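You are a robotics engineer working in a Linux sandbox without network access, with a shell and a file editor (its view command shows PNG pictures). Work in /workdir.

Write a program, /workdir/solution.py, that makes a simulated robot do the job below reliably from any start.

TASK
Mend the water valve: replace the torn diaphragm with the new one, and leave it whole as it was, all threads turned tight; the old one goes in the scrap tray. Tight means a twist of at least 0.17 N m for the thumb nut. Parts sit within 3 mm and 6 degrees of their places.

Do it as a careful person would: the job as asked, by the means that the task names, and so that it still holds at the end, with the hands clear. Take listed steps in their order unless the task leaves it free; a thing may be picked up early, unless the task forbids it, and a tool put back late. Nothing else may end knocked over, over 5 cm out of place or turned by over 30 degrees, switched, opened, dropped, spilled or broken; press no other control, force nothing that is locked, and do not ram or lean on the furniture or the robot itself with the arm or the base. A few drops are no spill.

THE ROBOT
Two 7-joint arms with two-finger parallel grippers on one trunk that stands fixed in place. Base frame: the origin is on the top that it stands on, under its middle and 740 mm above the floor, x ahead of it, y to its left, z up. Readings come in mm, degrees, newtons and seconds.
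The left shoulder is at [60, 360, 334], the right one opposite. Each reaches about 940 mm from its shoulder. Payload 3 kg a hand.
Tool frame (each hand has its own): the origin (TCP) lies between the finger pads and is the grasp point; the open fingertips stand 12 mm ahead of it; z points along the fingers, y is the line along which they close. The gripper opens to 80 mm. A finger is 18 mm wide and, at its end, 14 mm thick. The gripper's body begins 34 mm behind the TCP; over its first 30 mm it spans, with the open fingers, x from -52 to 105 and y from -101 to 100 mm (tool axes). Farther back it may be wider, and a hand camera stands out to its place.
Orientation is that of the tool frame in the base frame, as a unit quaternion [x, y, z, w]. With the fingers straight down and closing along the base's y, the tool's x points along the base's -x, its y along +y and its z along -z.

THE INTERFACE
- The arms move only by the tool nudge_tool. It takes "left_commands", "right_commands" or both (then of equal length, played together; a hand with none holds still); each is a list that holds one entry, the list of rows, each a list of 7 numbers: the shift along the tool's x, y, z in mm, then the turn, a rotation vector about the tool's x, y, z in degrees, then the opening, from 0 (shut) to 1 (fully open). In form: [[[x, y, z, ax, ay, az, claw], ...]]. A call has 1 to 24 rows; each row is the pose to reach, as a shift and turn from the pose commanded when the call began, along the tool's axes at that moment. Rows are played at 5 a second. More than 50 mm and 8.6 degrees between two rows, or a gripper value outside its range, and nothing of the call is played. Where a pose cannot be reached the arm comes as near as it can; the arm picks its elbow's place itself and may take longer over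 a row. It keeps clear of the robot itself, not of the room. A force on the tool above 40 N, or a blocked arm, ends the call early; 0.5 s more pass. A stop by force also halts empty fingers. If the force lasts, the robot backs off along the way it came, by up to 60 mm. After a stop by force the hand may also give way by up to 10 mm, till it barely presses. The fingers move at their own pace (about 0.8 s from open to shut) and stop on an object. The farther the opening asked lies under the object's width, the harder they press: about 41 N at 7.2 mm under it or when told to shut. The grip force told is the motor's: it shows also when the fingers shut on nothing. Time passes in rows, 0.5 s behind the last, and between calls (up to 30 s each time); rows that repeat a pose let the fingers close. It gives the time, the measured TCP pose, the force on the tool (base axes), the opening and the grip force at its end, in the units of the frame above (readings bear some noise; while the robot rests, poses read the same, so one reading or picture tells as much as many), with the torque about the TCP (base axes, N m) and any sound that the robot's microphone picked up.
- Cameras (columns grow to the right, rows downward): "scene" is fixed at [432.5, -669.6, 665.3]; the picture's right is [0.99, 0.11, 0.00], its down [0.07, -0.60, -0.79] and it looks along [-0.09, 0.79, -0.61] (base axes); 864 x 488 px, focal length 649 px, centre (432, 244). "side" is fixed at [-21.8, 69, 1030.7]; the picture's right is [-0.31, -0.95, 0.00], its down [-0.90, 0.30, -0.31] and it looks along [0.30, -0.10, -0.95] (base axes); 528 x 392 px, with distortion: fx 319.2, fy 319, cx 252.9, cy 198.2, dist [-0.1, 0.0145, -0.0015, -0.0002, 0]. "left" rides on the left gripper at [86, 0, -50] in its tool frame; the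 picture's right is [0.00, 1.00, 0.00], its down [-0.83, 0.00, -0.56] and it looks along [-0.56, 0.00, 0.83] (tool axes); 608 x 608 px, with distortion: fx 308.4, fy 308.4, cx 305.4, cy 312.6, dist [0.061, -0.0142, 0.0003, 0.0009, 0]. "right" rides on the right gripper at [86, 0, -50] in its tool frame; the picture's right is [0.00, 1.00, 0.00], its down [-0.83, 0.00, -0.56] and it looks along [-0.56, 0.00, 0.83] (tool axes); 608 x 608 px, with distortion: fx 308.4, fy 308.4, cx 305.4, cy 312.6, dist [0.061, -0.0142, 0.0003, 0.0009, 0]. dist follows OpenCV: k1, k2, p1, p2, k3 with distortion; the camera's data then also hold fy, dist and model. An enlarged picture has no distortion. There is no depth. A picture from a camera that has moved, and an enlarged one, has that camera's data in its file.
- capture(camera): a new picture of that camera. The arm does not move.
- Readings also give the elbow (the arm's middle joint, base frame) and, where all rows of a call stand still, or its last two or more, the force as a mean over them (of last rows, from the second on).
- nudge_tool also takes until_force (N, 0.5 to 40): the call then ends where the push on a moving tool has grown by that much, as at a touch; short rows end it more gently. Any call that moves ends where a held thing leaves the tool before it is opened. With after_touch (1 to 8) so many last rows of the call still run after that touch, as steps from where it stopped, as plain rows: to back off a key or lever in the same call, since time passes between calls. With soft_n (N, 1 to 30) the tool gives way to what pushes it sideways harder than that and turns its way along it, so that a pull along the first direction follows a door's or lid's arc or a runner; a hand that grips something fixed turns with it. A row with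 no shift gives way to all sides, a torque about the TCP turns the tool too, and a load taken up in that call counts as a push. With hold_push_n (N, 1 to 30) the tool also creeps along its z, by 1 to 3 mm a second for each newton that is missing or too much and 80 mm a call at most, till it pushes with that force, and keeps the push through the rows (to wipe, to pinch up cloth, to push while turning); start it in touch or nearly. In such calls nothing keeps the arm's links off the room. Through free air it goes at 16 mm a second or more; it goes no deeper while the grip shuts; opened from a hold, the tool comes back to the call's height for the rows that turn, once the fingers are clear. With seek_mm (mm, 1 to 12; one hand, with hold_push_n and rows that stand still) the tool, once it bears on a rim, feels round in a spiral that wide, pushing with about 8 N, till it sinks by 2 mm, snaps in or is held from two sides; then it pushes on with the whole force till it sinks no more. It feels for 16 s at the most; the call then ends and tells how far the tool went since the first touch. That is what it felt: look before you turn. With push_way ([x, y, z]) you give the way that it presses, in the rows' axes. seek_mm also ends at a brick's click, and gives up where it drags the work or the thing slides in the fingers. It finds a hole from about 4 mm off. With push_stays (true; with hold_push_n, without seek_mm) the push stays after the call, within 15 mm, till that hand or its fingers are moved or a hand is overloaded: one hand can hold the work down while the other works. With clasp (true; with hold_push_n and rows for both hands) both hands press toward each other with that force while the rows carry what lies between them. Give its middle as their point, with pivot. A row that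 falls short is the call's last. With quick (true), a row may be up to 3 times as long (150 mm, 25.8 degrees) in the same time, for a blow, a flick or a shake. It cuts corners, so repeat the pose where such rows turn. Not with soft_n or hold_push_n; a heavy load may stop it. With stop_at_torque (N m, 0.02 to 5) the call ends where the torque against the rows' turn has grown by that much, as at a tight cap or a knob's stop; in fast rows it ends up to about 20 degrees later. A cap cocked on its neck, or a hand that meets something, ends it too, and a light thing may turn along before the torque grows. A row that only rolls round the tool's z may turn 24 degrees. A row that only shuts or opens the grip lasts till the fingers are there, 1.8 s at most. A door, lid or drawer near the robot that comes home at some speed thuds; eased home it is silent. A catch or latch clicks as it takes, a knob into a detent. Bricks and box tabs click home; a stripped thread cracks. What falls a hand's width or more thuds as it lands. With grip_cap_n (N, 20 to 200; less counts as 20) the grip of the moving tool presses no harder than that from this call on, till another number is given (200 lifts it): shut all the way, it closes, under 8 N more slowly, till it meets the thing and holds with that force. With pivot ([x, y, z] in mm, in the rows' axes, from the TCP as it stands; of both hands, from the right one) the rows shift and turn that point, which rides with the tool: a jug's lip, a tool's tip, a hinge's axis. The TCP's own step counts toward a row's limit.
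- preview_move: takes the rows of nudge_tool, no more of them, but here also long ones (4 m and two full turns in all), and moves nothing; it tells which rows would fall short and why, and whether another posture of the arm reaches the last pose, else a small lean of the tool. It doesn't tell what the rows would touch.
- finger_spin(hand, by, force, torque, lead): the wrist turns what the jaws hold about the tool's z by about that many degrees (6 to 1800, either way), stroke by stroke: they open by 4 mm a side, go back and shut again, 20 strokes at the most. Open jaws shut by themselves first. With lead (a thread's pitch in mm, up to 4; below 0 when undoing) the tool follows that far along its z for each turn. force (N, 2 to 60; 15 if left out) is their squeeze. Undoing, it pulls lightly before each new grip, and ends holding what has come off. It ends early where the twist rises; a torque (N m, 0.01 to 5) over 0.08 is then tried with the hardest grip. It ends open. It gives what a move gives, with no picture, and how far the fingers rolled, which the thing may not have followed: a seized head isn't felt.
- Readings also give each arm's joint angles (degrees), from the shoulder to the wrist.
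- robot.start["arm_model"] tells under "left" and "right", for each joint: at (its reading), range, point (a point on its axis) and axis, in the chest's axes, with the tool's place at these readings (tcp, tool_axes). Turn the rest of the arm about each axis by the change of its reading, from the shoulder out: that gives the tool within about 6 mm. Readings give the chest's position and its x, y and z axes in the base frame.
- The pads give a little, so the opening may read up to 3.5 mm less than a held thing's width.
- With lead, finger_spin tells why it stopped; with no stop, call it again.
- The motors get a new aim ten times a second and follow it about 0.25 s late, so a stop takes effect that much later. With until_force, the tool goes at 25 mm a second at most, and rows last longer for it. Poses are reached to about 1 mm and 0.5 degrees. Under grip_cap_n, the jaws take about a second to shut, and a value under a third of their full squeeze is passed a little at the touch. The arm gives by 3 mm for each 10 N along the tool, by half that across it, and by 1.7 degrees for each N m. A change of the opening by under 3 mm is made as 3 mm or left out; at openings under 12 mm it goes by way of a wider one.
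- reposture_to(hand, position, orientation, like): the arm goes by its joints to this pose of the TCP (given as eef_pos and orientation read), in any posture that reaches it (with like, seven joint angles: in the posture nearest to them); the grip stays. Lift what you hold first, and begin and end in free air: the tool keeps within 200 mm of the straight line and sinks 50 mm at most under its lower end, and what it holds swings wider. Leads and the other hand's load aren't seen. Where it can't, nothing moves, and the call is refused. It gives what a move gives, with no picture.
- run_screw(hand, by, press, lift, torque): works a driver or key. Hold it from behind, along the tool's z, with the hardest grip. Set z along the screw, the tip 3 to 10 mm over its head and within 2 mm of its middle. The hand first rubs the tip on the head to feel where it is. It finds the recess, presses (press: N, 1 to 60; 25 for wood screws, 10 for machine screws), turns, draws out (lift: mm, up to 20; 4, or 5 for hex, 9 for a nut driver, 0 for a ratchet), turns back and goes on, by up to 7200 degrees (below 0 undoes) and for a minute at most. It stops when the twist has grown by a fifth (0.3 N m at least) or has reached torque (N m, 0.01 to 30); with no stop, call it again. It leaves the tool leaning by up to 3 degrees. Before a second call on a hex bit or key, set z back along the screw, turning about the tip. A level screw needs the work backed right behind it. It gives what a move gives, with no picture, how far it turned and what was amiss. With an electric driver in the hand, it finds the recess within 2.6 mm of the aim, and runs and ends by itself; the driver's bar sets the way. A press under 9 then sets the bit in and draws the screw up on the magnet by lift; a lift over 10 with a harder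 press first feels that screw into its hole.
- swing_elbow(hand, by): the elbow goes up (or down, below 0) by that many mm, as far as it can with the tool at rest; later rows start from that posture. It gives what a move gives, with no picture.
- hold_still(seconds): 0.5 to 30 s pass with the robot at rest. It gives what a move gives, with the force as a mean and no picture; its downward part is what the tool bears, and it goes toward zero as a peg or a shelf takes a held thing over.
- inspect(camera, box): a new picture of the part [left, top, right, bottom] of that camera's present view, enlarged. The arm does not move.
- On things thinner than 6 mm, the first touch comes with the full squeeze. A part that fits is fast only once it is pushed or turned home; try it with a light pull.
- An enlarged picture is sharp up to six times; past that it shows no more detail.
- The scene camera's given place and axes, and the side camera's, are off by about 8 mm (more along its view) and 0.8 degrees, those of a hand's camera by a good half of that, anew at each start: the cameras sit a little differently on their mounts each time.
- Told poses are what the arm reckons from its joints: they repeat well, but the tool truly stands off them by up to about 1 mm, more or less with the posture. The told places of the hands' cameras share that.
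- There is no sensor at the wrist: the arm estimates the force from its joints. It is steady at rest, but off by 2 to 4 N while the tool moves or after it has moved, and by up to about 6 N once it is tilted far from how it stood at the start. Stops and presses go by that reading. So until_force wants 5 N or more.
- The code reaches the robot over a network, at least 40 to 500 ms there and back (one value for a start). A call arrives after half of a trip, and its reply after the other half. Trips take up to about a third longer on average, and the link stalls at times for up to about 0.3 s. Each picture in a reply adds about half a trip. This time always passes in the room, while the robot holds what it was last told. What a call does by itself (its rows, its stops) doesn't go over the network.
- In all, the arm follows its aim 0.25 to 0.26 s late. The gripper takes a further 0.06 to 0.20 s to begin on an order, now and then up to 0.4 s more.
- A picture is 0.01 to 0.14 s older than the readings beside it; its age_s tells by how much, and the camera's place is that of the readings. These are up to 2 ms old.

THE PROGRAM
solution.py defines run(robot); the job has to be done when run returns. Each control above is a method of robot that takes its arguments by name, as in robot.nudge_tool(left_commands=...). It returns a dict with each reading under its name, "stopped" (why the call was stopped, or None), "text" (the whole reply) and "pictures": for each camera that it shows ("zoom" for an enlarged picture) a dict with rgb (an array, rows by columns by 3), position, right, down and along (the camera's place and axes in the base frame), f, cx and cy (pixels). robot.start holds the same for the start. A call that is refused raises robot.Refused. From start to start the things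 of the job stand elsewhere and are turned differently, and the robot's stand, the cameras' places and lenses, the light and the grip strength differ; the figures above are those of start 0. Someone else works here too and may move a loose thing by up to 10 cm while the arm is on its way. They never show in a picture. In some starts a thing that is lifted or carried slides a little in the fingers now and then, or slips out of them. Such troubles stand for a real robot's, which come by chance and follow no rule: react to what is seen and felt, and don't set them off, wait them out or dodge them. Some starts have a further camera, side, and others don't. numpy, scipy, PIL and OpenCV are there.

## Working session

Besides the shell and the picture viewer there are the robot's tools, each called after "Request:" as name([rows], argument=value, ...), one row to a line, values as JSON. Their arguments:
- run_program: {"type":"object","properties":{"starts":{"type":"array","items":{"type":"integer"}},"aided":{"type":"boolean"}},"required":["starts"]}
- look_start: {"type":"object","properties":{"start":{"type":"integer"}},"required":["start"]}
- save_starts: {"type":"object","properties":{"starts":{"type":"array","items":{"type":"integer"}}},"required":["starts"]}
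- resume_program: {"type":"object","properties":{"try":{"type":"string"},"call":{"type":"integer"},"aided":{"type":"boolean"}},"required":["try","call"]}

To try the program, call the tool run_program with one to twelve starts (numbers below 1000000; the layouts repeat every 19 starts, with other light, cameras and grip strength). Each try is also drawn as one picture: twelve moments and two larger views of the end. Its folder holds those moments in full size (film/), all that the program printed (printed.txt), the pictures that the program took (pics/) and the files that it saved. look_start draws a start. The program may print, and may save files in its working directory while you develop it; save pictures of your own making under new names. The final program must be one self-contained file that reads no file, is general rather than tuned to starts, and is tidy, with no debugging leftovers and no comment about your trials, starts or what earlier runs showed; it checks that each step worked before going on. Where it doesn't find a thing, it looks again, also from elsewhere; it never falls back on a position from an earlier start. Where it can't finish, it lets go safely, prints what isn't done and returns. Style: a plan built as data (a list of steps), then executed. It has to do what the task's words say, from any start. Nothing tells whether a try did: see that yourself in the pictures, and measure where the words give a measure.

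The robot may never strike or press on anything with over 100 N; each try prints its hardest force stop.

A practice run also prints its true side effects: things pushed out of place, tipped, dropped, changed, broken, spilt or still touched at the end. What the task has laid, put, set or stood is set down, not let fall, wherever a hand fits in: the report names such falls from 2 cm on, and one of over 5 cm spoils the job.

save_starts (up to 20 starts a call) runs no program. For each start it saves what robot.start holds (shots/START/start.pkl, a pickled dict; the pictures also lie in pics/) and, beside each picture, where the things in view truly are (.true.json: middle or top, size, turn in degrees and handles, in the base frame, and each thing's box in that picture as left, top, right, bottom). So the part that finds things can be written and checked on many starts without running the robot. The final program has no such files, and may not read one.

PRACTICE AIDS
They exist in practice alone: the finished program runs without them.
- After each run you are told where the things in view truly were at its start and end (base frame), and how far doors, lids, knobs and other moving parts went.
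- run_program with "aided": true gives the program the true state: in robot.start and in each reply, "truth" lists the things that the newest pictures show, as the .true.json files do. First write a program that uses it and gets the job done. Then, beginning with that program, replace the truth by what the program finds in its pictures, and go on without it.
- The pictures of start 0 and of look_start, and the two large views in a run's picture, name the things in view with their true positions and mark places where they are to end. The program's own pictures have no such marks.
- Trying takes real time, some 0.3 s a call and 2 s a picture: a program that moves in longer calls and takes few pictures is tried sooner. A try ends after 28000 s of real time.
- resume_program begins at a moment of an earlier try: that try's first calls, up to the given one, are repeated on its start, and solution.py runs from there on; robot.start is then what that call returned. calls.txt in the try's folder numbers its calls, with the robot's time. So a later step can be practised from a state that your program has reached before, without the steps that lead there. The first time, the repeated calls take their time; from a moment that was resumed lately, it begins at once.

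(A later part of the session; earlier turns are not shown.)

View /workdir/dev/a.png

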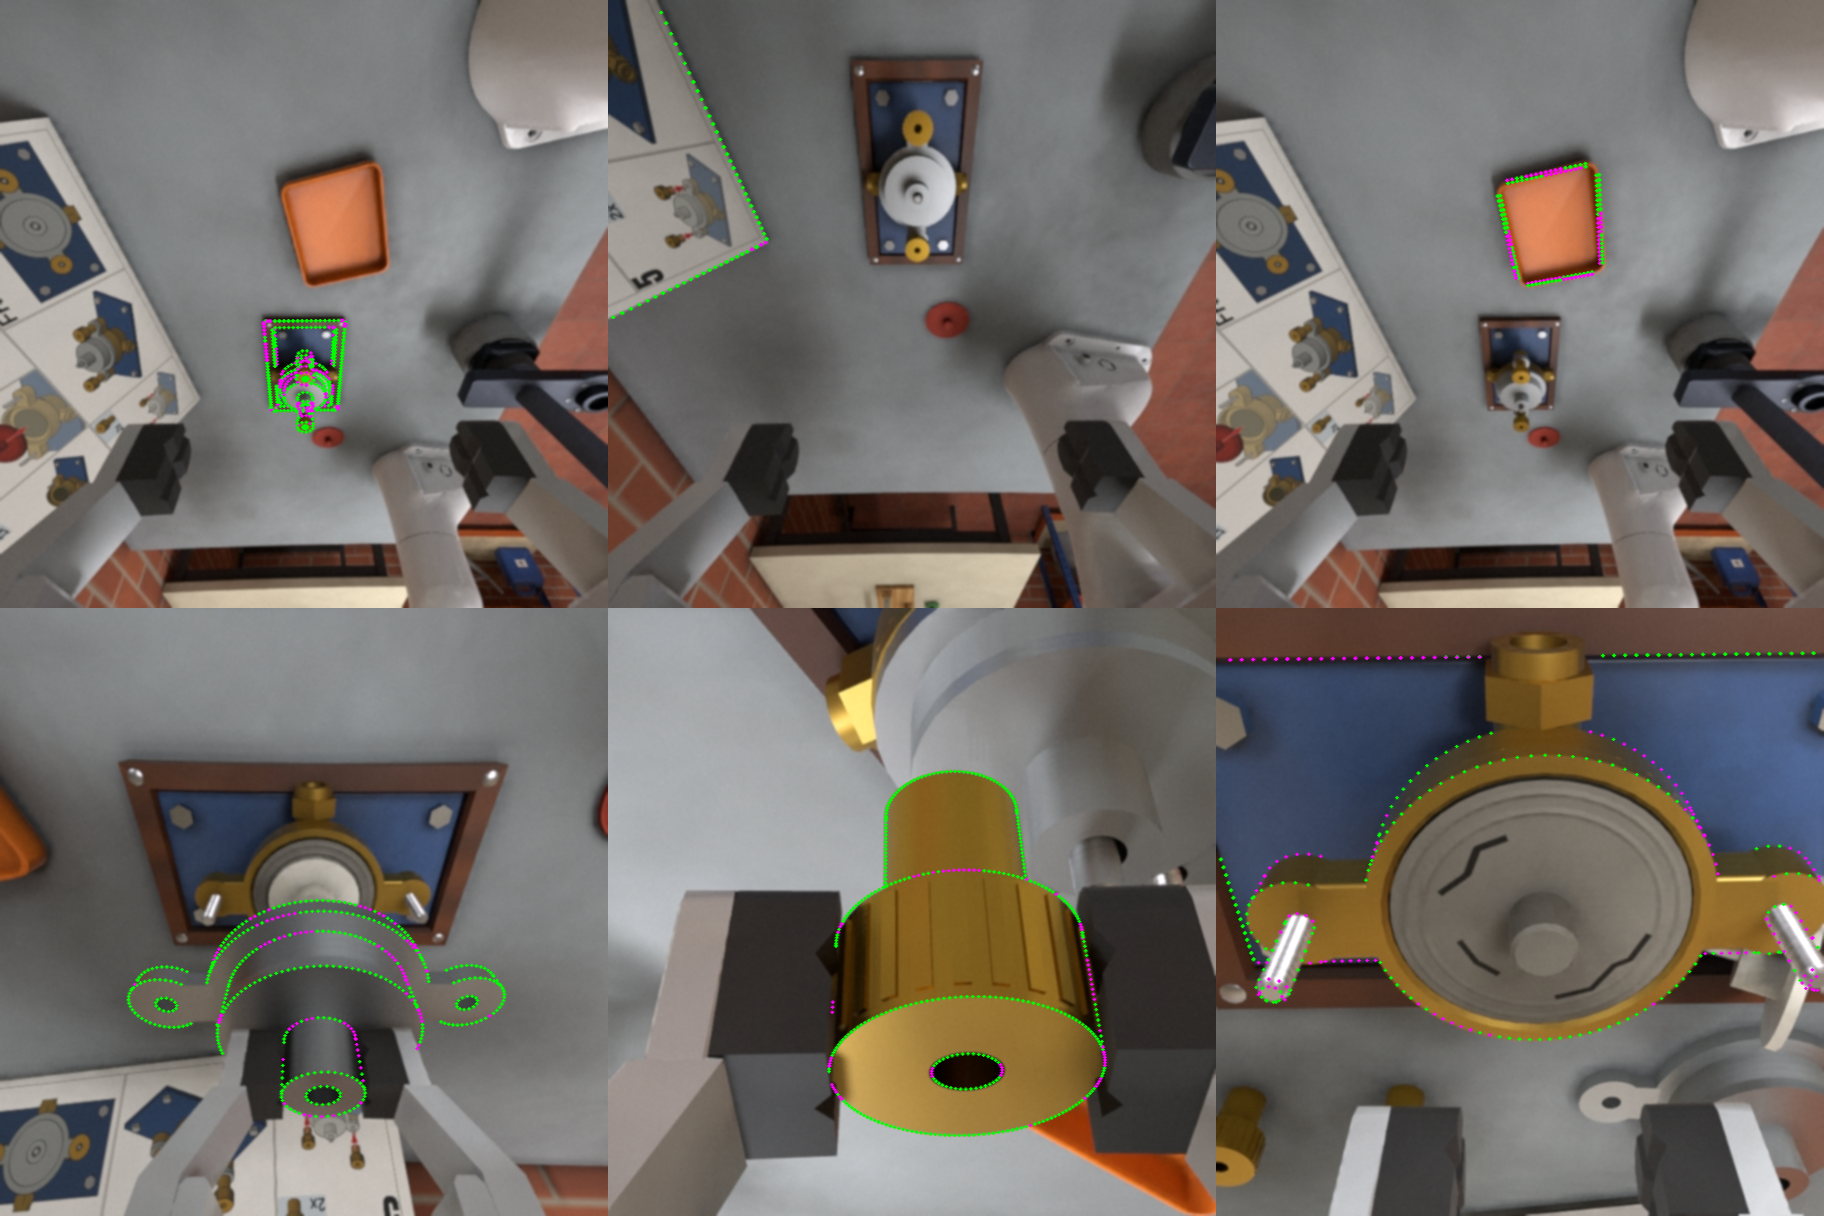

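```bash
cd /workdir; ls; ls src dev runs; wc -l src/*; cat src/00_head.py src/10_geometry.py
```

```text
dev
pics
runs
shots
solution.py
src
start0
dev:
a.png
base0.py
c1.py
lib.py
m2.py
m3.py
m4.py
m5.py
m6.py
m7.py
meas.py
mont.py
mount2.npy
mount2b.npy
old_geometry.py
ov.py
ov0.png
ov1.png
t1.py
tr.py

runs:
002_start4
003_start2
004_start2
005_start2
006_start2
007_start2

src:
00_head.py
10_geometry.py
20_models.py
30_vision.py
    6 src/00_head.py
  242 src/10_geometry.py
  111 src/20_models.py
  244 src/30_vision.py
  603 total
"""Mend the water valve: swap the torn diaphragm for the new one and close the valve again.

Every thing is modelled by a few cylinders and blocks. The same models serve to find the things (their
edges are fitted to the hand cameras' pictures) and to keep the hands clear of them. The job itself is
the list PLAN at the end of this file.
"""
import itertools
from dataclasses import dataclass, field, replace
from functools import cached_property

import cv2
import numpy as np
from scipy.optimize import least_squares
from scipy.spatial.transform import Rotation

UP = np.array([0.0, 0.0, 1.0])


class Failure(Exception):
    """A step cannot be finished."""


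class Slip(Exception):
    """The part is no longer in the fingers."""


# ---------------------------------------------------------------- poses (4 x 4, mm and degrees)

def pose(position=(0, 0, 0), turn=(0, 0, 0)):
    matrix = np.eye(4)
    matrix[:3, :3] = cv2.Rodrigues(np.radians(np.asarray(turn, float)))[0]
    matrix[:3, 3] = position
    return matrix


def inverse(matrix):
    return np.linalg.inv(matrix)


def apply(matrix, points):
    return np.asarray(points, float) @ matrix[:3, :3].T + matrix[:3, 3]


def turn_of(matrix):
    return Rotation.from_matrix(matrix[:3, :3]).as_rotvec(degrees=True)


def moved(matrix, shift=(0, 0, 0), turn=(0, 0, 0)):
    """The pose shifted, and turned about its own origin, in base axes."""
    result = pose(turn=turn) @ matrix
    result[:3, 3] = matrix[:3, 3] + shift
    return result


def raised(matrix, height):
    return moved(matrix, height * UP)


def yaw_of(matrix):
    return np.degrees(np.arctan2(matrix[1, 0], matrix[0, 0]))


def tilt_of(matrix):
    return np.degrees(np.arccos(np.clip(matrix[2, 2], -1, 1)))


def unit(vector):
    return vector / (np.linalg.norm(vector, axis=-1, keepdims=True) + 1e-12)


def length(vector):
    return np.linalg.norm(vector, axis=-1)


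def grid(*axes):
    return np.stack(np.meshgrid(*axes, indexing="ij"), -1).reshape(-1, len(axes)).astype(float)


def span(half, step):
    count = int(half / step)
    return np.arange(-count, count + 1) * step


def steps(low, high, spacing):
    return np.linspace(low, high, int(np.ceil((high - low) / spacing)) + 1)


# ---------------------------------------------------------------- solids

def slab(origin, way, low, high):
    """Where rays enter and leave the space between two planes."""
    way = np.where(np.abs(way) < 1e-9, 1e-9, way)
    first, second = (low - origin) / way, (high - origin) / way
    return np.minimum(first, second), np.maximum(first, second)


def circle(x, y, z, radius, spacing):
    angles = np.linspace(0, 2 * np.pi, max(10, int(2 * np.pi * radius / spacing)), endpoint=False)
    cos, sin = np.cos(angles), np.sin(angles)
    return np.c_[x + radius * cos, y + radius * sin, 0 * cos + z, -sin, cos, 0 * cos]


def line(start, end, spacing):
    count = int(length(end - start) / spacing)
    shares = (np.arange(count)[:, None] + 0.5) / max(count, 1)
    return np.c_[start + shares * (end - start), np.tile(unit(end - start), (count, 1))]


@dataclass
class Cylinder:
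    radius: float
    low: float
    high: float
    x: float = 0.0
    y: float = 0.0
    bore: float = -np.inf

    def distance(self, points):
        out = np.hypot(points[..., 0] - self.x, points[..., 1] - self.y)
        across = np.maximum(out - self.radius, self.bore - out)
        along = np.maximum(self.low - points[..., 2], points[..., 2] - self.high)
        return np.hypot(np.maximum(across, 0), np.maximum(along, 0)) + np.minimum(np.maximum(across, along), 0)

    def entry(self, eye, ways, shrink):
        """For rays from the eye, the multiple of each way at which it enters (infinite for a miss)."""
        offset, flat = eye[..., :2] - (self.x, self.y), ways[..., :2] + 1e-6
        a, b = (flat ** 2).sum(-1), (flat * offset).sum(-1)
        root = np.sqrt(np.maximum(b ** 2 - a * ((offset ** 2).sum(-1) - (self.radius - shrink) ** 2), 0))
        near, far = slab(eye[..., 2], ways[..., 2], self.low + shrink, self.high - shrink)
        near, far = np.maximum(near, (-b - root) / a), np.minimum(far, (-b + root) / a)
        return np.where((near < far) & (far > 0), near, np.inf)

    def edges(self, eye, spacing):
        """Rows of point and tangent: both rims, and the flanks as seen from the eye."""
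        rows = [circle(self.x, self.y, z, self.radius, spacing) for z in (self.low, self.high)]
        offset = eye[:2] - (self.x, self.y)
        if length(offset) > 1.1 * self.radius:
            for side in (-1, 1):
                angle = np.arctan2(offset[1], offset[0]) + side * np.arccos(self.radius / length(offset))
                foot = np.array([self.x + self.radius * np.cos(angle), self.y + self.radius * np.sin(angle), 0])
                rows.append(line(foot + self.low * UP, foot + self.high * UP, spacing))
        return np.vstack(rows)

    def skin(self, spacing):
        rings = [(z, self.radius) for z in steps(self.low, self.high, spacing)]
        rings += [(z, radius) for z in (self.low, self.high) for radius in np.arange(1, self.radius - 1, spacing)]
        return np.vstack([circle(self.x, self.y, z, radius, spacing)[:, :3] for z, radius in rings])


class Block:
    def __init__(self, low, high, at=None):
        self.half = (np.array(high, float) - low) / 2
        self.at = (np.eye(4) if at is None else at) @ pose(low + self.half)
        self.into = inverse(self.at)

    def distance(self, points):
        outside = np.abs(apply(self.into, points)) - self.half
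        return length(np.maximum(outside, 0)) + np.minimum(outside.max(-1), 0)

    def entry(self, eye, ways, shrink):
        near, far = slab(apply(self.into, eye), ways @ self.at[:3, :3], shrink - self.half, self.half - shrink)
        near, far = near.max(-1), far.min(-1)
        return np.where((near < far) & (far > 0), near, np.inf)

    def edges(self, eye, spacing):
        signs = grid((-1, 1), (-1, 1), (-1, 1))
        return np.vstack([line(*apply(self.at, np.array([a, b]) * self.half), spacing)
                          for a, b in itertools.combinations(signs, 2) if (a != b).sum() == 1])

    def skin(self, spacing):
        points = grid(*(steps(-half, half, spacing) for half in self.half))
        return apply(self.at, points[np.isclose(np.abs(points), self.half).any(1)])


@dataclass(eq=False)
class Thing:
    """A shape in its own frame, and where that frame is believed to be."""
    name: str
    solids: list                                 # these show edges
    fillers: list = field(default_factory=list)  # these only take up room
    rims: list = field(default_factory=list)     # further circles: x, y, z, radius
    tint: str = None
    pose: np.ndarray = None

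    @cached_property
    def skin(self):
        return np.vstack([solid.skin(6) for solid in self.solids + self.fillers])

    @cached_property
    def middle(self):
        return (self.skin.min(0) + self.skin.max(0)) / 2

    @cached_property
    def radius(self):
        return length(self.skin - self.middle).max()

    @property
    def centre(self):
        return apply(self.pose, self.middle)

    def distance(self, points):
        local = apply(inverse(self.pose), points)
        return np.min([solid.distance(local) for solid in self.solids + self.fillers], axis=0)

    def entry(self, at, eye, ways, shrink=0.0):
        eye, ways = apply(inverse(at), eye), ways @ at[:3, :3]
        return np.min([solid.entry(eye, ways, shrink) for solid in self.solids + self.fillers], axis=0)

    def top(self, points, margin):
        """Height of the thing, grown by the margin, at the points' x and y."""
        sky, heights = 1000.0, np.full(len(points), -np.inf)
        near = length(points[:, :2] - self.centre[:2]) < self.radius + 2 * margin
        if near.any():
            eyes = points[near] * (1, 1, 0) + sky * UP
            heights[near] = sky - self.entry(self.pose, eyes, -UP, -margin)
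        return heights

    def outline(self, at, eye, spacing):
        """Points and tangents (base frame) of the edges that the eye would see with the thing at a pose."""
        local_eye = apply(inverse(at), eye)
        rows = np.vstack([solid.edges(local_eye, spacing) for solid in self.solids]
                         + [circle(*rim, spacing) for rim in self.rims])
        points = apply(at, rows[:, :3])
        shown = self.entry(at, eye, points - eye, 0.12) >= 1
        return points[shown], rows[shown, 3:] @ at[:3, :3].T


class Group:
    """Things that are fitted to a picture as one rigid whole, in the frame of the first."""
    tint = None

    def __init__(self, things):
        first = things[0]
        self.name, self.pose, self.middle, self.radius = first.name, first.pose, first.middle, first.radius
        self.members = {thing: inverse(first.pose) @ thing.pose for thing in things}

    def outline(self, at, eye, spacing):
        outlines = [thing.outline(at @ offset, eye, spacing) for thing, offset in self.members.items()]
        points, tangents = (np.vstack(rows) for rows in zip(*outlines))
        shown = np.all([thing.entry(at @ offset, eye, points - eye, 0.3) >= 1
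                        for thing, offset in self.members.items()], axis=0)
        return points[shown], tangents[shown]


def headroom(points, things, margin):
    """How far the points could sink before they came within the margin of the table or of a thing."""
    floor = np.max([thing.top(points, margin) for thing in things] + [np.full(len(points), margin)], axis=0)
    return (points[:, 2] - floor).min()
```

```bash
cd /workdir; cat src/20_models.py src/30_vision.py
```

```text
# ---------------------------------------------------------------- the things of the job

STUD_Y = 52.0        # the studs stand this far to either side of the valve's axis
STUD_TOP = 21.0      # above the rim of the valve body, which is the origin of the valve's frame
RIM_HEIGHT = 46.5    # above the table
PITCH = 1.0
THREAD = 6.3         # a nut rises by this much before it is free
TRAY_FLOOR = 4.0


@dataclass(eq=False)
class Part(Thing):
    """A part of the valve. Its frame is at the middle of its underside, z along its axis."""
    hold: tuple = None        # the hold from above: height of the TCP, width between the pads
    handles: tuple = ()       # where else it can be gripped across its axis: height, width
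    seat: tuple = (0, 0, 0)   # where it is let go in the valve's frame
    lead_in: float = 0.0      # how far above the seat it first meets something
    rights_itself: float = 0  # let go at this tilt or less, it settles upright
    keyed: bool = False       # its turn about its axis matters
    seated: bool = True
    sure: bool = True         # its pose is known well enough to reach for it


def thumb_nut(name, y):
    return Part(name, [Cylinder(7.3, 0, 16), Cylinder(12.05, 16, 28)], rims=[(0, 0, 28, 3.1)], tint="brass",
                hold=(25, 24), handles=((23, 24), (19, 24)), seat=(0, y, 6 + THREAD),
                lead_in=STUD_TOP - 6 - THREAD, rights_itself=10)


def valve_cover():
    ears = [Cylinder(12, 0, 6, y=y) for y in (-STUD_Y, STUD_Y)]
    return Part("cover", [Cylinder(38, 0, 6), Cylinder(31, 6, 21), Cylinder(11, 21, 37)] + ears,
                [Block((-9.4, -47, -0.3), (9.4, 47, 6.3))],
                [(0, 0, 37, 4.55), (0, -STUD_Y, 6, 3.45), (0, STUD_Y, 6, 3.45)], tint="grey",
                hold=(35, 22), handles=((31, 22), (35, 22), (16, 62)), lead_in=30, rights_itself=40, keyed=True)


def push_plate():
    return Part("push plate", [Cylinder(24, 0, 3), Cylinder(11, 3, 15), Cylinder(4, 15, 46)],
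                rims=[(0, 0, 47, 3)], tint="grey", hold=(19, 22),
                handles=((13, 22), (26, 8), (33, 8), (40, 8), (2, 48)), lead_in=12, rights_itself=40)


def diaphragm(name, tint, seated):
    return Part(name, [Cylinder(32.5, 1, 4), Cylinder(7, 4, 15)], [Cylinder(10, 0, 1)], [(0, 0, 16, 6)],
                tint=tint, hold=(18, 14), handles=((12, 14), (15, 14), (2.5, 65)), seat=(0, 0, -4), lead_in=4,
                rights_itself=60, seated=seated)


def valve_body():
    solids = [Cylinder(38, -14.5, 0, bore=33), Block((-45, -85, -39.3), (45, 85, -39))]
    fillers = [Cylinder(31, -39, -14.5, bore=26), Block((-9.8, -49, -11.3), (9.8, -35, 0.3)),
               Block((-9.8, 35, -11.3), (9.8, 49, 0.3)), Block((-52, -10, -35), (-28, 10, -14)),
               Block((28, -10, -35), (52, 10, -14))]
    fillers += [Cylinder(6.5, -39, -33.5, x, y) for x in (-33, 33) for y in (-73, 73)]
    rims = []
    for y in (-STUD_Y, STUD_Y):
        solids += [Cylinder(11, -11, 0, y=y), Cylinder(3, 0, STUD_TOP - 1, y=y)]
        rims.append((0, y, STUD_TOP, 2))
    return Thing("valve body", solids, fillers, rims)


def walls(half_x, half_y, thickness, low, high, corner=0.0):
    """The four walls of a rectangle, which stop short of its corners."""
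    return [Block((-along + corner, across - thickness, low), (along - corner, across, high), pose(turn=(0, 0, yaw)))
            for yaw, along, across in zip((0, 90, 180, 270), (half_x, half_y) * 2, (half_y, half_x) * 2)]


def valve_frame():
    return Thing("valve's frame", walls(59.5, 99.5, 12, 11.7, 12), walls(59.5, 99.5, 12, 0, 12))


def scrap_tray():
    return Thing("scrap tray", walls(65, 55, 3, 21.7, 22, corner=11),
                 walls(65, 55, 3, 0, 22) + [Block((-65, -55, 0), (65, 55, TRAY_FLOOR))], tint="orange")


def leaflet():
    lean = pose((0, -96.5, 2.5), (-28, 0, 0))
    return Thing("leaflet", [Block((-210, 0, 0), (210, 0.3, 297), lean)],
                 [Block((-210, 0, 0), (210, 6, 297), lean), Block((-200, -90, 0), (200, 96.5, 2))])


def robot_body(shoulders):
    """The camera mast between the arms, and the arms' feet."""
    solids = [Cylinder(55, 0, 50), Cylinder(48, 50, 95), Block((-110, -32, 95), (75, 32, 117)),
              Block((-18, -18, 0), (18, 18, 700), pose((0, 0, 115), (0, -17, 0)))]
    for x, y, _ in shoulders:
        solids += [Cylinder(75, 0, 140, x, y), Cylinder(62, 140, 260, x, y), Cylinder(115, 260, 400, x, y),
                   Block((x - 155, y - 95, 0), (x, y + 95, 80))]
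    return Thing("robot", solids, pose=pose())


def fingers(width):
    """Blocks of the two fingers in the tool frame."""
    blocks = []
    for yaw in (0, 180):
        pad = pose(turn=(0, 0, yaw)) @ pose((0, width / 2, 0))
        blocks += [Block((-9, 0, -7), (9, 14, 12), pad),
                   Block((-11, -1, -32), (11, 10, 0), pad @ pose((0, 7, -6), (22, 0, 0)))]
    return blocks


PALM = np.vstack([Block((-19, -102, -50), (19, 102, -34)).skin(8),
                  Block((-28, -102, -108), (28, 102, -60)).skin(20),
                  Block((-54, -15, -86), (-30, 15, -46)).skin(12),
                  Block((-13, -13, -26), (13, 13, 0), pose((86, 0, -50), (0, -34, 0))).skin(13),
                  Block((30, -6, -98), (76, 6, -70)).skin(16),
                  Block((-80, -80, -150), (30, 30, -118)).skin(40)])


# ---------------------------------------------------------------- seeing

TINTS = {"red": (0, 18, 0.4), "orange": (24, 14, 0.4), "brass": (45, 20, 0.3),
         "blue": (217, 30, 0.25)}  # hue, how far from it, least saturation
DIRECTIONS = 8    # edges are sorted into this many directions
COARSE = 4        # pixels to a cell of a depth map
GOOD = 0.5        # share of a thing's outline that has to be found in a picture


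class View:
    """A picture of a hand camera. The mount is the camera's true pose in its told frame."""

    def __init__(self, picture, mount, white, blockers):
        self.told = pose(picture["position"])
        axes = np.array([picture["right"], picture["down"], picture["along"]]).T
        self.told[:3, :3] = Rotation.from_matrix(axes).as_matrix()
        self.mount, self.blockers = mount, blockers
        self.focal = np.array([picture["f"], picture.get("fy", picture["f"])])
        self.principal = np.array([picture["cx"], picture["cy"]]) - 0.5
        self.distortion = np.array(picture.get("dist", np.zeros(5)), float)
        self.image = cv2.GaussianBlur((picture["rgb"] * (128 / white)).astype(np.float32), (0, 0), 0.8)
        self.size = np.array(self.image.shape[1::-1])

    @property
    def pose(self):
        return self.told @ self.mount

    @property
    def eye(self):
        return self.pose[:3, 3]

    def scale(self, point):
        """Pixels to a millimetre at a point."""
        return self.focal[0] / length(point - self.eye)

    def project(self, points):
        """Pixels and depths of points."""
        local = apply(inverse(self.pose), points)
        depth = np.maximum(local[..., 2], 1e-3)
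        x, y = np.clip(local[..., 0] / depth, -3, 3), np.clip(local[..., 1] / depth, -3, 3)
        if self.distortion.any():
            k1, k2, p1, p2, k3 = self.distortion
            r = np.minimum(x * x + y * y, 2.2)
            gain = 1 + r * (k1 + r * (k2 + r * k3)) + 2 * p1 * y + 2 * p2 * x
            x, y = x * gain + p2 * r, y * gain + p1 * r
        return np.stack([x, y], -1) * self.focal + self.principal, depth

    def normals(self, points, tangents):
        along = unit(self.project(points + 0.1 * tangents)[0] - self.project(points)[0])
        return along[:, ::-1] * (-1, 1)

    def depth_map(self, things):
        """Depth of the nearest of these things, or of the hand's own fingers, over the picture."""
        columns, rows = self.size // COARSE
        pixels = (grid(range(rows), range(columns))[:, ::-1] + 0.5) * COARSE
        flat = cv2.undistortPoints(((pixels - self.principal) / self.focal)[None], np.eye(3), self.distortion)
        ways = np.c_[flat.reshape(-1, 2), np.ones(len(pixels))] @ self.pose[:3, :3].T
        depths, directions = np.full(len(ways), np.inf), unit(ways)
        for thing in things:
            near = length(np.cross(directions, thing.centre - self.eye)) < thing.radius
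            depths[near] = np.minimum(depths[near], thing.entry(thing.pose, self.eye, ways[near]))
        return depths.reshape(rows, columns)

    @cached_property
    def gradients(self):
        return [cv2.Sobel(self.image, cv2.CV_32F, dx, 1 - dx) / 8 for dx in (1, 0)]

    @cached_property
    def grain(self):
        """The gradient that noise alone gives."""
        return max(0.35, np.percentile(np.hypot(*map(length, self.gradients))[::3, ::3], 35))

    def tinted(self, tint):
        hue, saturation, _ = cv2.split(cv2.cvtColor(self.image + 4, cv2.COLOR_RGB2HSV))
        if tint == "grey":
            return saturation < 0.3
        middle, width, least = TINTS[tint]
        return (np.abs((hue - middle + 180) % 360 - 180) < width) & (saturation > least)

    def edges(self, tint):
        """Edge pixels that border on a tint, and the direction bin of every pixel."""
        strongest = np.hypot(*self.gradients).argmax(2)[..., None]
        dx, dy = (np.take_along_axis(gradient, strongest, 2)[..., 0] for gradient in self.gradients)
        found = cv2.Canny((dx * 50).astype(np.int16), (dy * 50).astype(np.int16),
                          50 * (0.6 + self.grain), 50 * (1.5 + 2 * self.grain), L2gradient=True) > 0
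        return found & self.near_tint(tint), direction_bin(dx, dy)

    def near_tint(self, tint):
        if tint is None:
            return np.ones(self.image.shape[:2], bool)
        return cv2.dilate(self.tinted(tint).astype(np.uint8), np.ones((7, 7), np.uint8)) > 0


def direction_bin(dx, dy):
    return np.round(np.arctan2(dy, dx) / np.pi * DIRECTIONS).astype(int) % DIRECTIONS


@dataclass
class Sighting:
    pose: np.ndarray
    support: float = 0.0   # share of the edges in view that lie on edges of the picture
    in_view: float = 0.0   # share of the outline that is in view

    @property
    def merit(self):
        return self.support * min(1.0, 0.4 + 1.5 * self.in_view)


class Finder:
    """Finds one thing in some views, given the other things that may hide it."""

    def __init__(self, thing, views, others):
        self.thing, self.views, self.others = thing, views, others
        self.depths = {view: view.depth_map(others + view.blockers) for view in views}
        self.tints = {view: view.near_tint(thing.tint) for view in views}

    def visible(self, view, points):
        """Whole pixels of points, and which of them are in the picture and not hidden."""
        pixels, depth = view.project(points)
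        inside = ((pixels > 3) & (pixels < view.size - 5)).all(-1)
        x, y = np.moveaxis(np.where(inside[..., None], pixels + 0.5, 0).astype(int), -1, 0)
        front = self.depths[view][y // COARSE, x // COARSE]
        return x, y, inside & (depth * (1 - 6 / view.focal[0]) - 3 < front)

    @cached_property
    def fresh_edges(self):
        """For each view the edges of the thing's tint, by direction, that no other thing accounts for."""
        result = {}
        for view in self.views:
            found, direction = view.edges(self.thing.tint)
            known = np.zeros((DIRECTIONS,) + found.shape, np.uint8)
            for other in self.others:
                points, tangents = other.outline(other.pose, view.eye, max(0.5, 2.5 / view.scale(other.centre)))
                x, y, shown = self.visible(view, points)
                for shift in (-1, 0, 1):
                    bins = (direction_bin(*view.normals(points, tangents).T) + shift) % DIRECTIONS
                    known[bins[shown], y[shown], x[shown]] = 1
            result[view] = np.array([found & (direction == index) & ~cv2.dilate(layer, np.ones((5, 5))).astype(bool)
                                     for index, layer in enumerate(known)])
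        return result

    @cached_property
    def edge_distances(self):
        return {view: np.array([cv2.distanceTransform((~layer).astype(np.uint8), cv2.DIST_L2, 3)
                                for layer in edges | np.roll(edges, 1, 0) | np.roll(edges, -1, 0)])
                for view, edges in self.fresh_edges.items()}

    def likely_centres(self, centres, count):
        """Those centres round which all views show fresh edges in all directions."""
        total, weight = np.zeros(len(centres)), np.full(len(centres), 0.5)
        for view, edges in self.fresh_edges.items():
            x, y, shown = self.visible(view, centres)
            reach = (0.9 * self.thing.radius * view.scale(centres) + 2).astype(int)
            (x0, x1), (y0, y1) = (np.clip([at - reach, at + reach], 0, size) for at, size in zip((x, y), view.size))
            for layer in edges:
                sums = cv2.integral(layer.astype(np.uint8))
                inside = sums[y1, x1] - sums[y0, x1] - sums[y1, x0] + sums[y0, x0]
                total += shown * np.tanh(inside / (0.6 * reach)) / DIRECTIONS
            weight += shown
        return centres[np.argsort(-total / weight)[:count]]

    def rank(self, centres, turns, step, count):
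        """The best distinct poses among all that put the thing's middle at a centre with one of the turns."""
        thing = self.thing
        hits, tries = np.zeros((2, len(turns), len(centres)))
        cells = np.unique(np.round((centres - centres.mean(0))[:, :2] / max(110, thing.radius)), axis=0,
                          return_inverse=True)[1].ravel()
        for cell, (index, turn), view in itertools.product(np.unique(cells), enumerate(turns), self.views):
            members = cells == cell
            middle = centres[members].mean(0)
            points, tangents = thing.outline(pose(middle) @ turn @ pose(-thing.middle), view.eye, thing.radius / 5)
            x, y, shown = self.visible(view, centres[members, None] + (points - middle))
            gaps = self.edge_distances[view][direction_bin(*view.normals(points, tangents).T), y, x]
            hits[index, members] += (shown / (1 + (gaps / max(1.5, 0.7 * step * view.scale(middle))) ** 2)).sum(1)
            tries[index, members] += 0.75 * shown.sum(1) + 0.25 * len(points)
        scores, best = hits / (tries + 1), []
        rotations = np.array(turns)[:, :3, :3].reshape(-1, 9)
        while len(best) < count and scores.max() > 0:
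            index, place = np.unravel_index(scores.argmax(), scores.shape)
            best.append(pose(centres[place]) @ turns[index] @ pose(-thing.middle))
            alike = length(rotations - rotations[index]) < 0.6
            scores[np.ix_(alike, length(centres - centres[place]) < 2.5 * step)] = 0
        return best

    def match(self, view, at, reach):
        """Pairs the outline at a pose with the picture's edges within reach (pixels) of it."""
        scale = view.scale(apply(at, self.thing.middle))
        points, tangents = self.thing.outline(at, view.eye, max(self.thing.radius / 40, 4 / scale))
        x, y, shown = self.visible(view, points)
        points, tangents, tinted = points[shown], tangents[shown], self.tints[view][y[shown], x[shown]]
        if not len(points):
            return points, np.zeros((0, 2)), np.zeros(0), np.zeros(0), len(shown)
        normals, offsets = view.normals(points, tangents), span(reach + 1, 0.5)
        along = normals[:, ::-1] * (1, -1)
        probes = view.project(points)[0][:, None] + offsets[:, None] * normals[:, None]
        dx, dy = (sum(cv2.remap(gradient, (probes + shift * along[:, None]).astype(np.float32), None, cv2.INTER_CUBIC)
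                      for shift in (-1, 1)) / 2 for gradient in view.gradients)
        across, lengthwise = (length(dx * way[:, :1, None] + dy * way[:, 1:, None]) for way in (normals, along))
        before, here, after = across[:, :-2], across[:, 1:-1], across[:, 2:]
        peaks = (here > before) & (here >= after) & (here > 0.5 + 1.3 * view.grain) & (here > 2 * lengthwise[:, 1:-1])
        strength = peaks * here / (here + 2 + 2 * view.grain) * tinted[:, None]
        pick = np.arange(len(points)), (strength * np.exp(-(offsets[1:-1] / reach) ** 2)).argmax(1)
        bend = np.minimum(before[pick] - 2 * here[pick] + after[pick], -1e-6)
        gaps = offsets[1:-1][pick[1]] + np.clip(0.25 * (before[pick] - after[pick]) / bend, -0.5, 0.5)
        return points, normals, gaps, strength[pick], len(shown)

    def fit(self, start, spread, reach, prior=None):
        """Draws a pose onto the edges, from reach (mm) away.

        The spread tells how far (mm, degrees; own axes) the thing may plausibly be from the prior pose.
        """
        prior = start if prior is None else prior
        at, stiffness = start, np.diag(1 / np.square(np.array(spread, float)))
        for share in (1, 0.7, 0.45, 0.25, 0.12, 0, 0):
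            offset = inverse(prior) @ at
            matrix, pull = stiffness.copy(), -stiffness @ np.r_[offset[:3, 3], turn_of(offset)]
            on_edge = shown = total = 0
            for view in self.views:
                scale = view.scale(apply(at, self.thing.middle))
                pixels = max(2.0, 0.4 * scale, share * reach * scale)
                points, normals, gaps, strength, count = self.match(view, at, pixels)
                levers = np.radians(points - at[:3, 3])
                shifts = [0 * points + axis for axis in at[:3, :3].T] + [np.cross(axis, levers) for axis in at[:3, :3].T]
                slopes = ((view.project(points + 0.1 * np.array(shifts))[0] - view.project(points)[0]) * normals).sum(2) * 10
                weights = strength / (1 + (gaps / (0.3 * pixels)) ** 2) ** 2 / (0.3 * pixels) ** 2 / 4
                matrix += slopes * weights @ slopes.T
                pull += slopes @ (weights * gaps)
                on_edge += ((strength > 0) & (np.abs(gaps) < 0.5 * pixels)).sum()
                shown, total = shown + len(points), total + count
            change = np.linalg.solve(matrix, pull)
            at = at @ pose(change[:3], change[3:])
        return Sighting(at, on_edge / (shown + 3), shown / (total + 1))

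    def near(self, guess, reach, spread, yaws=(0,), rise=0.0):
        """The best sighting within reach (mm) beside a guess, and within rise above or below it."""
        step = min(reach / 3, self.thing.radius / 12)
        centres = apply(guess, self.thing.middle) + grid(span(reach, step), span(reach, step), span(rise, step))
        if len(centres) > 3000:
            centres = self.likely_centres(centres, 3000)
        turns = [moved(guess, -guess[:3, 3], (0, 0, yaw)) for yaw in yaws]
        sightings = [self.fit(start, spread, 1.5 * step) for start in self.rank(centres, turns, step, 4)]
        return max(sightings, key=lambda sighting: sighting.merit, default=Sighting(guess))
```

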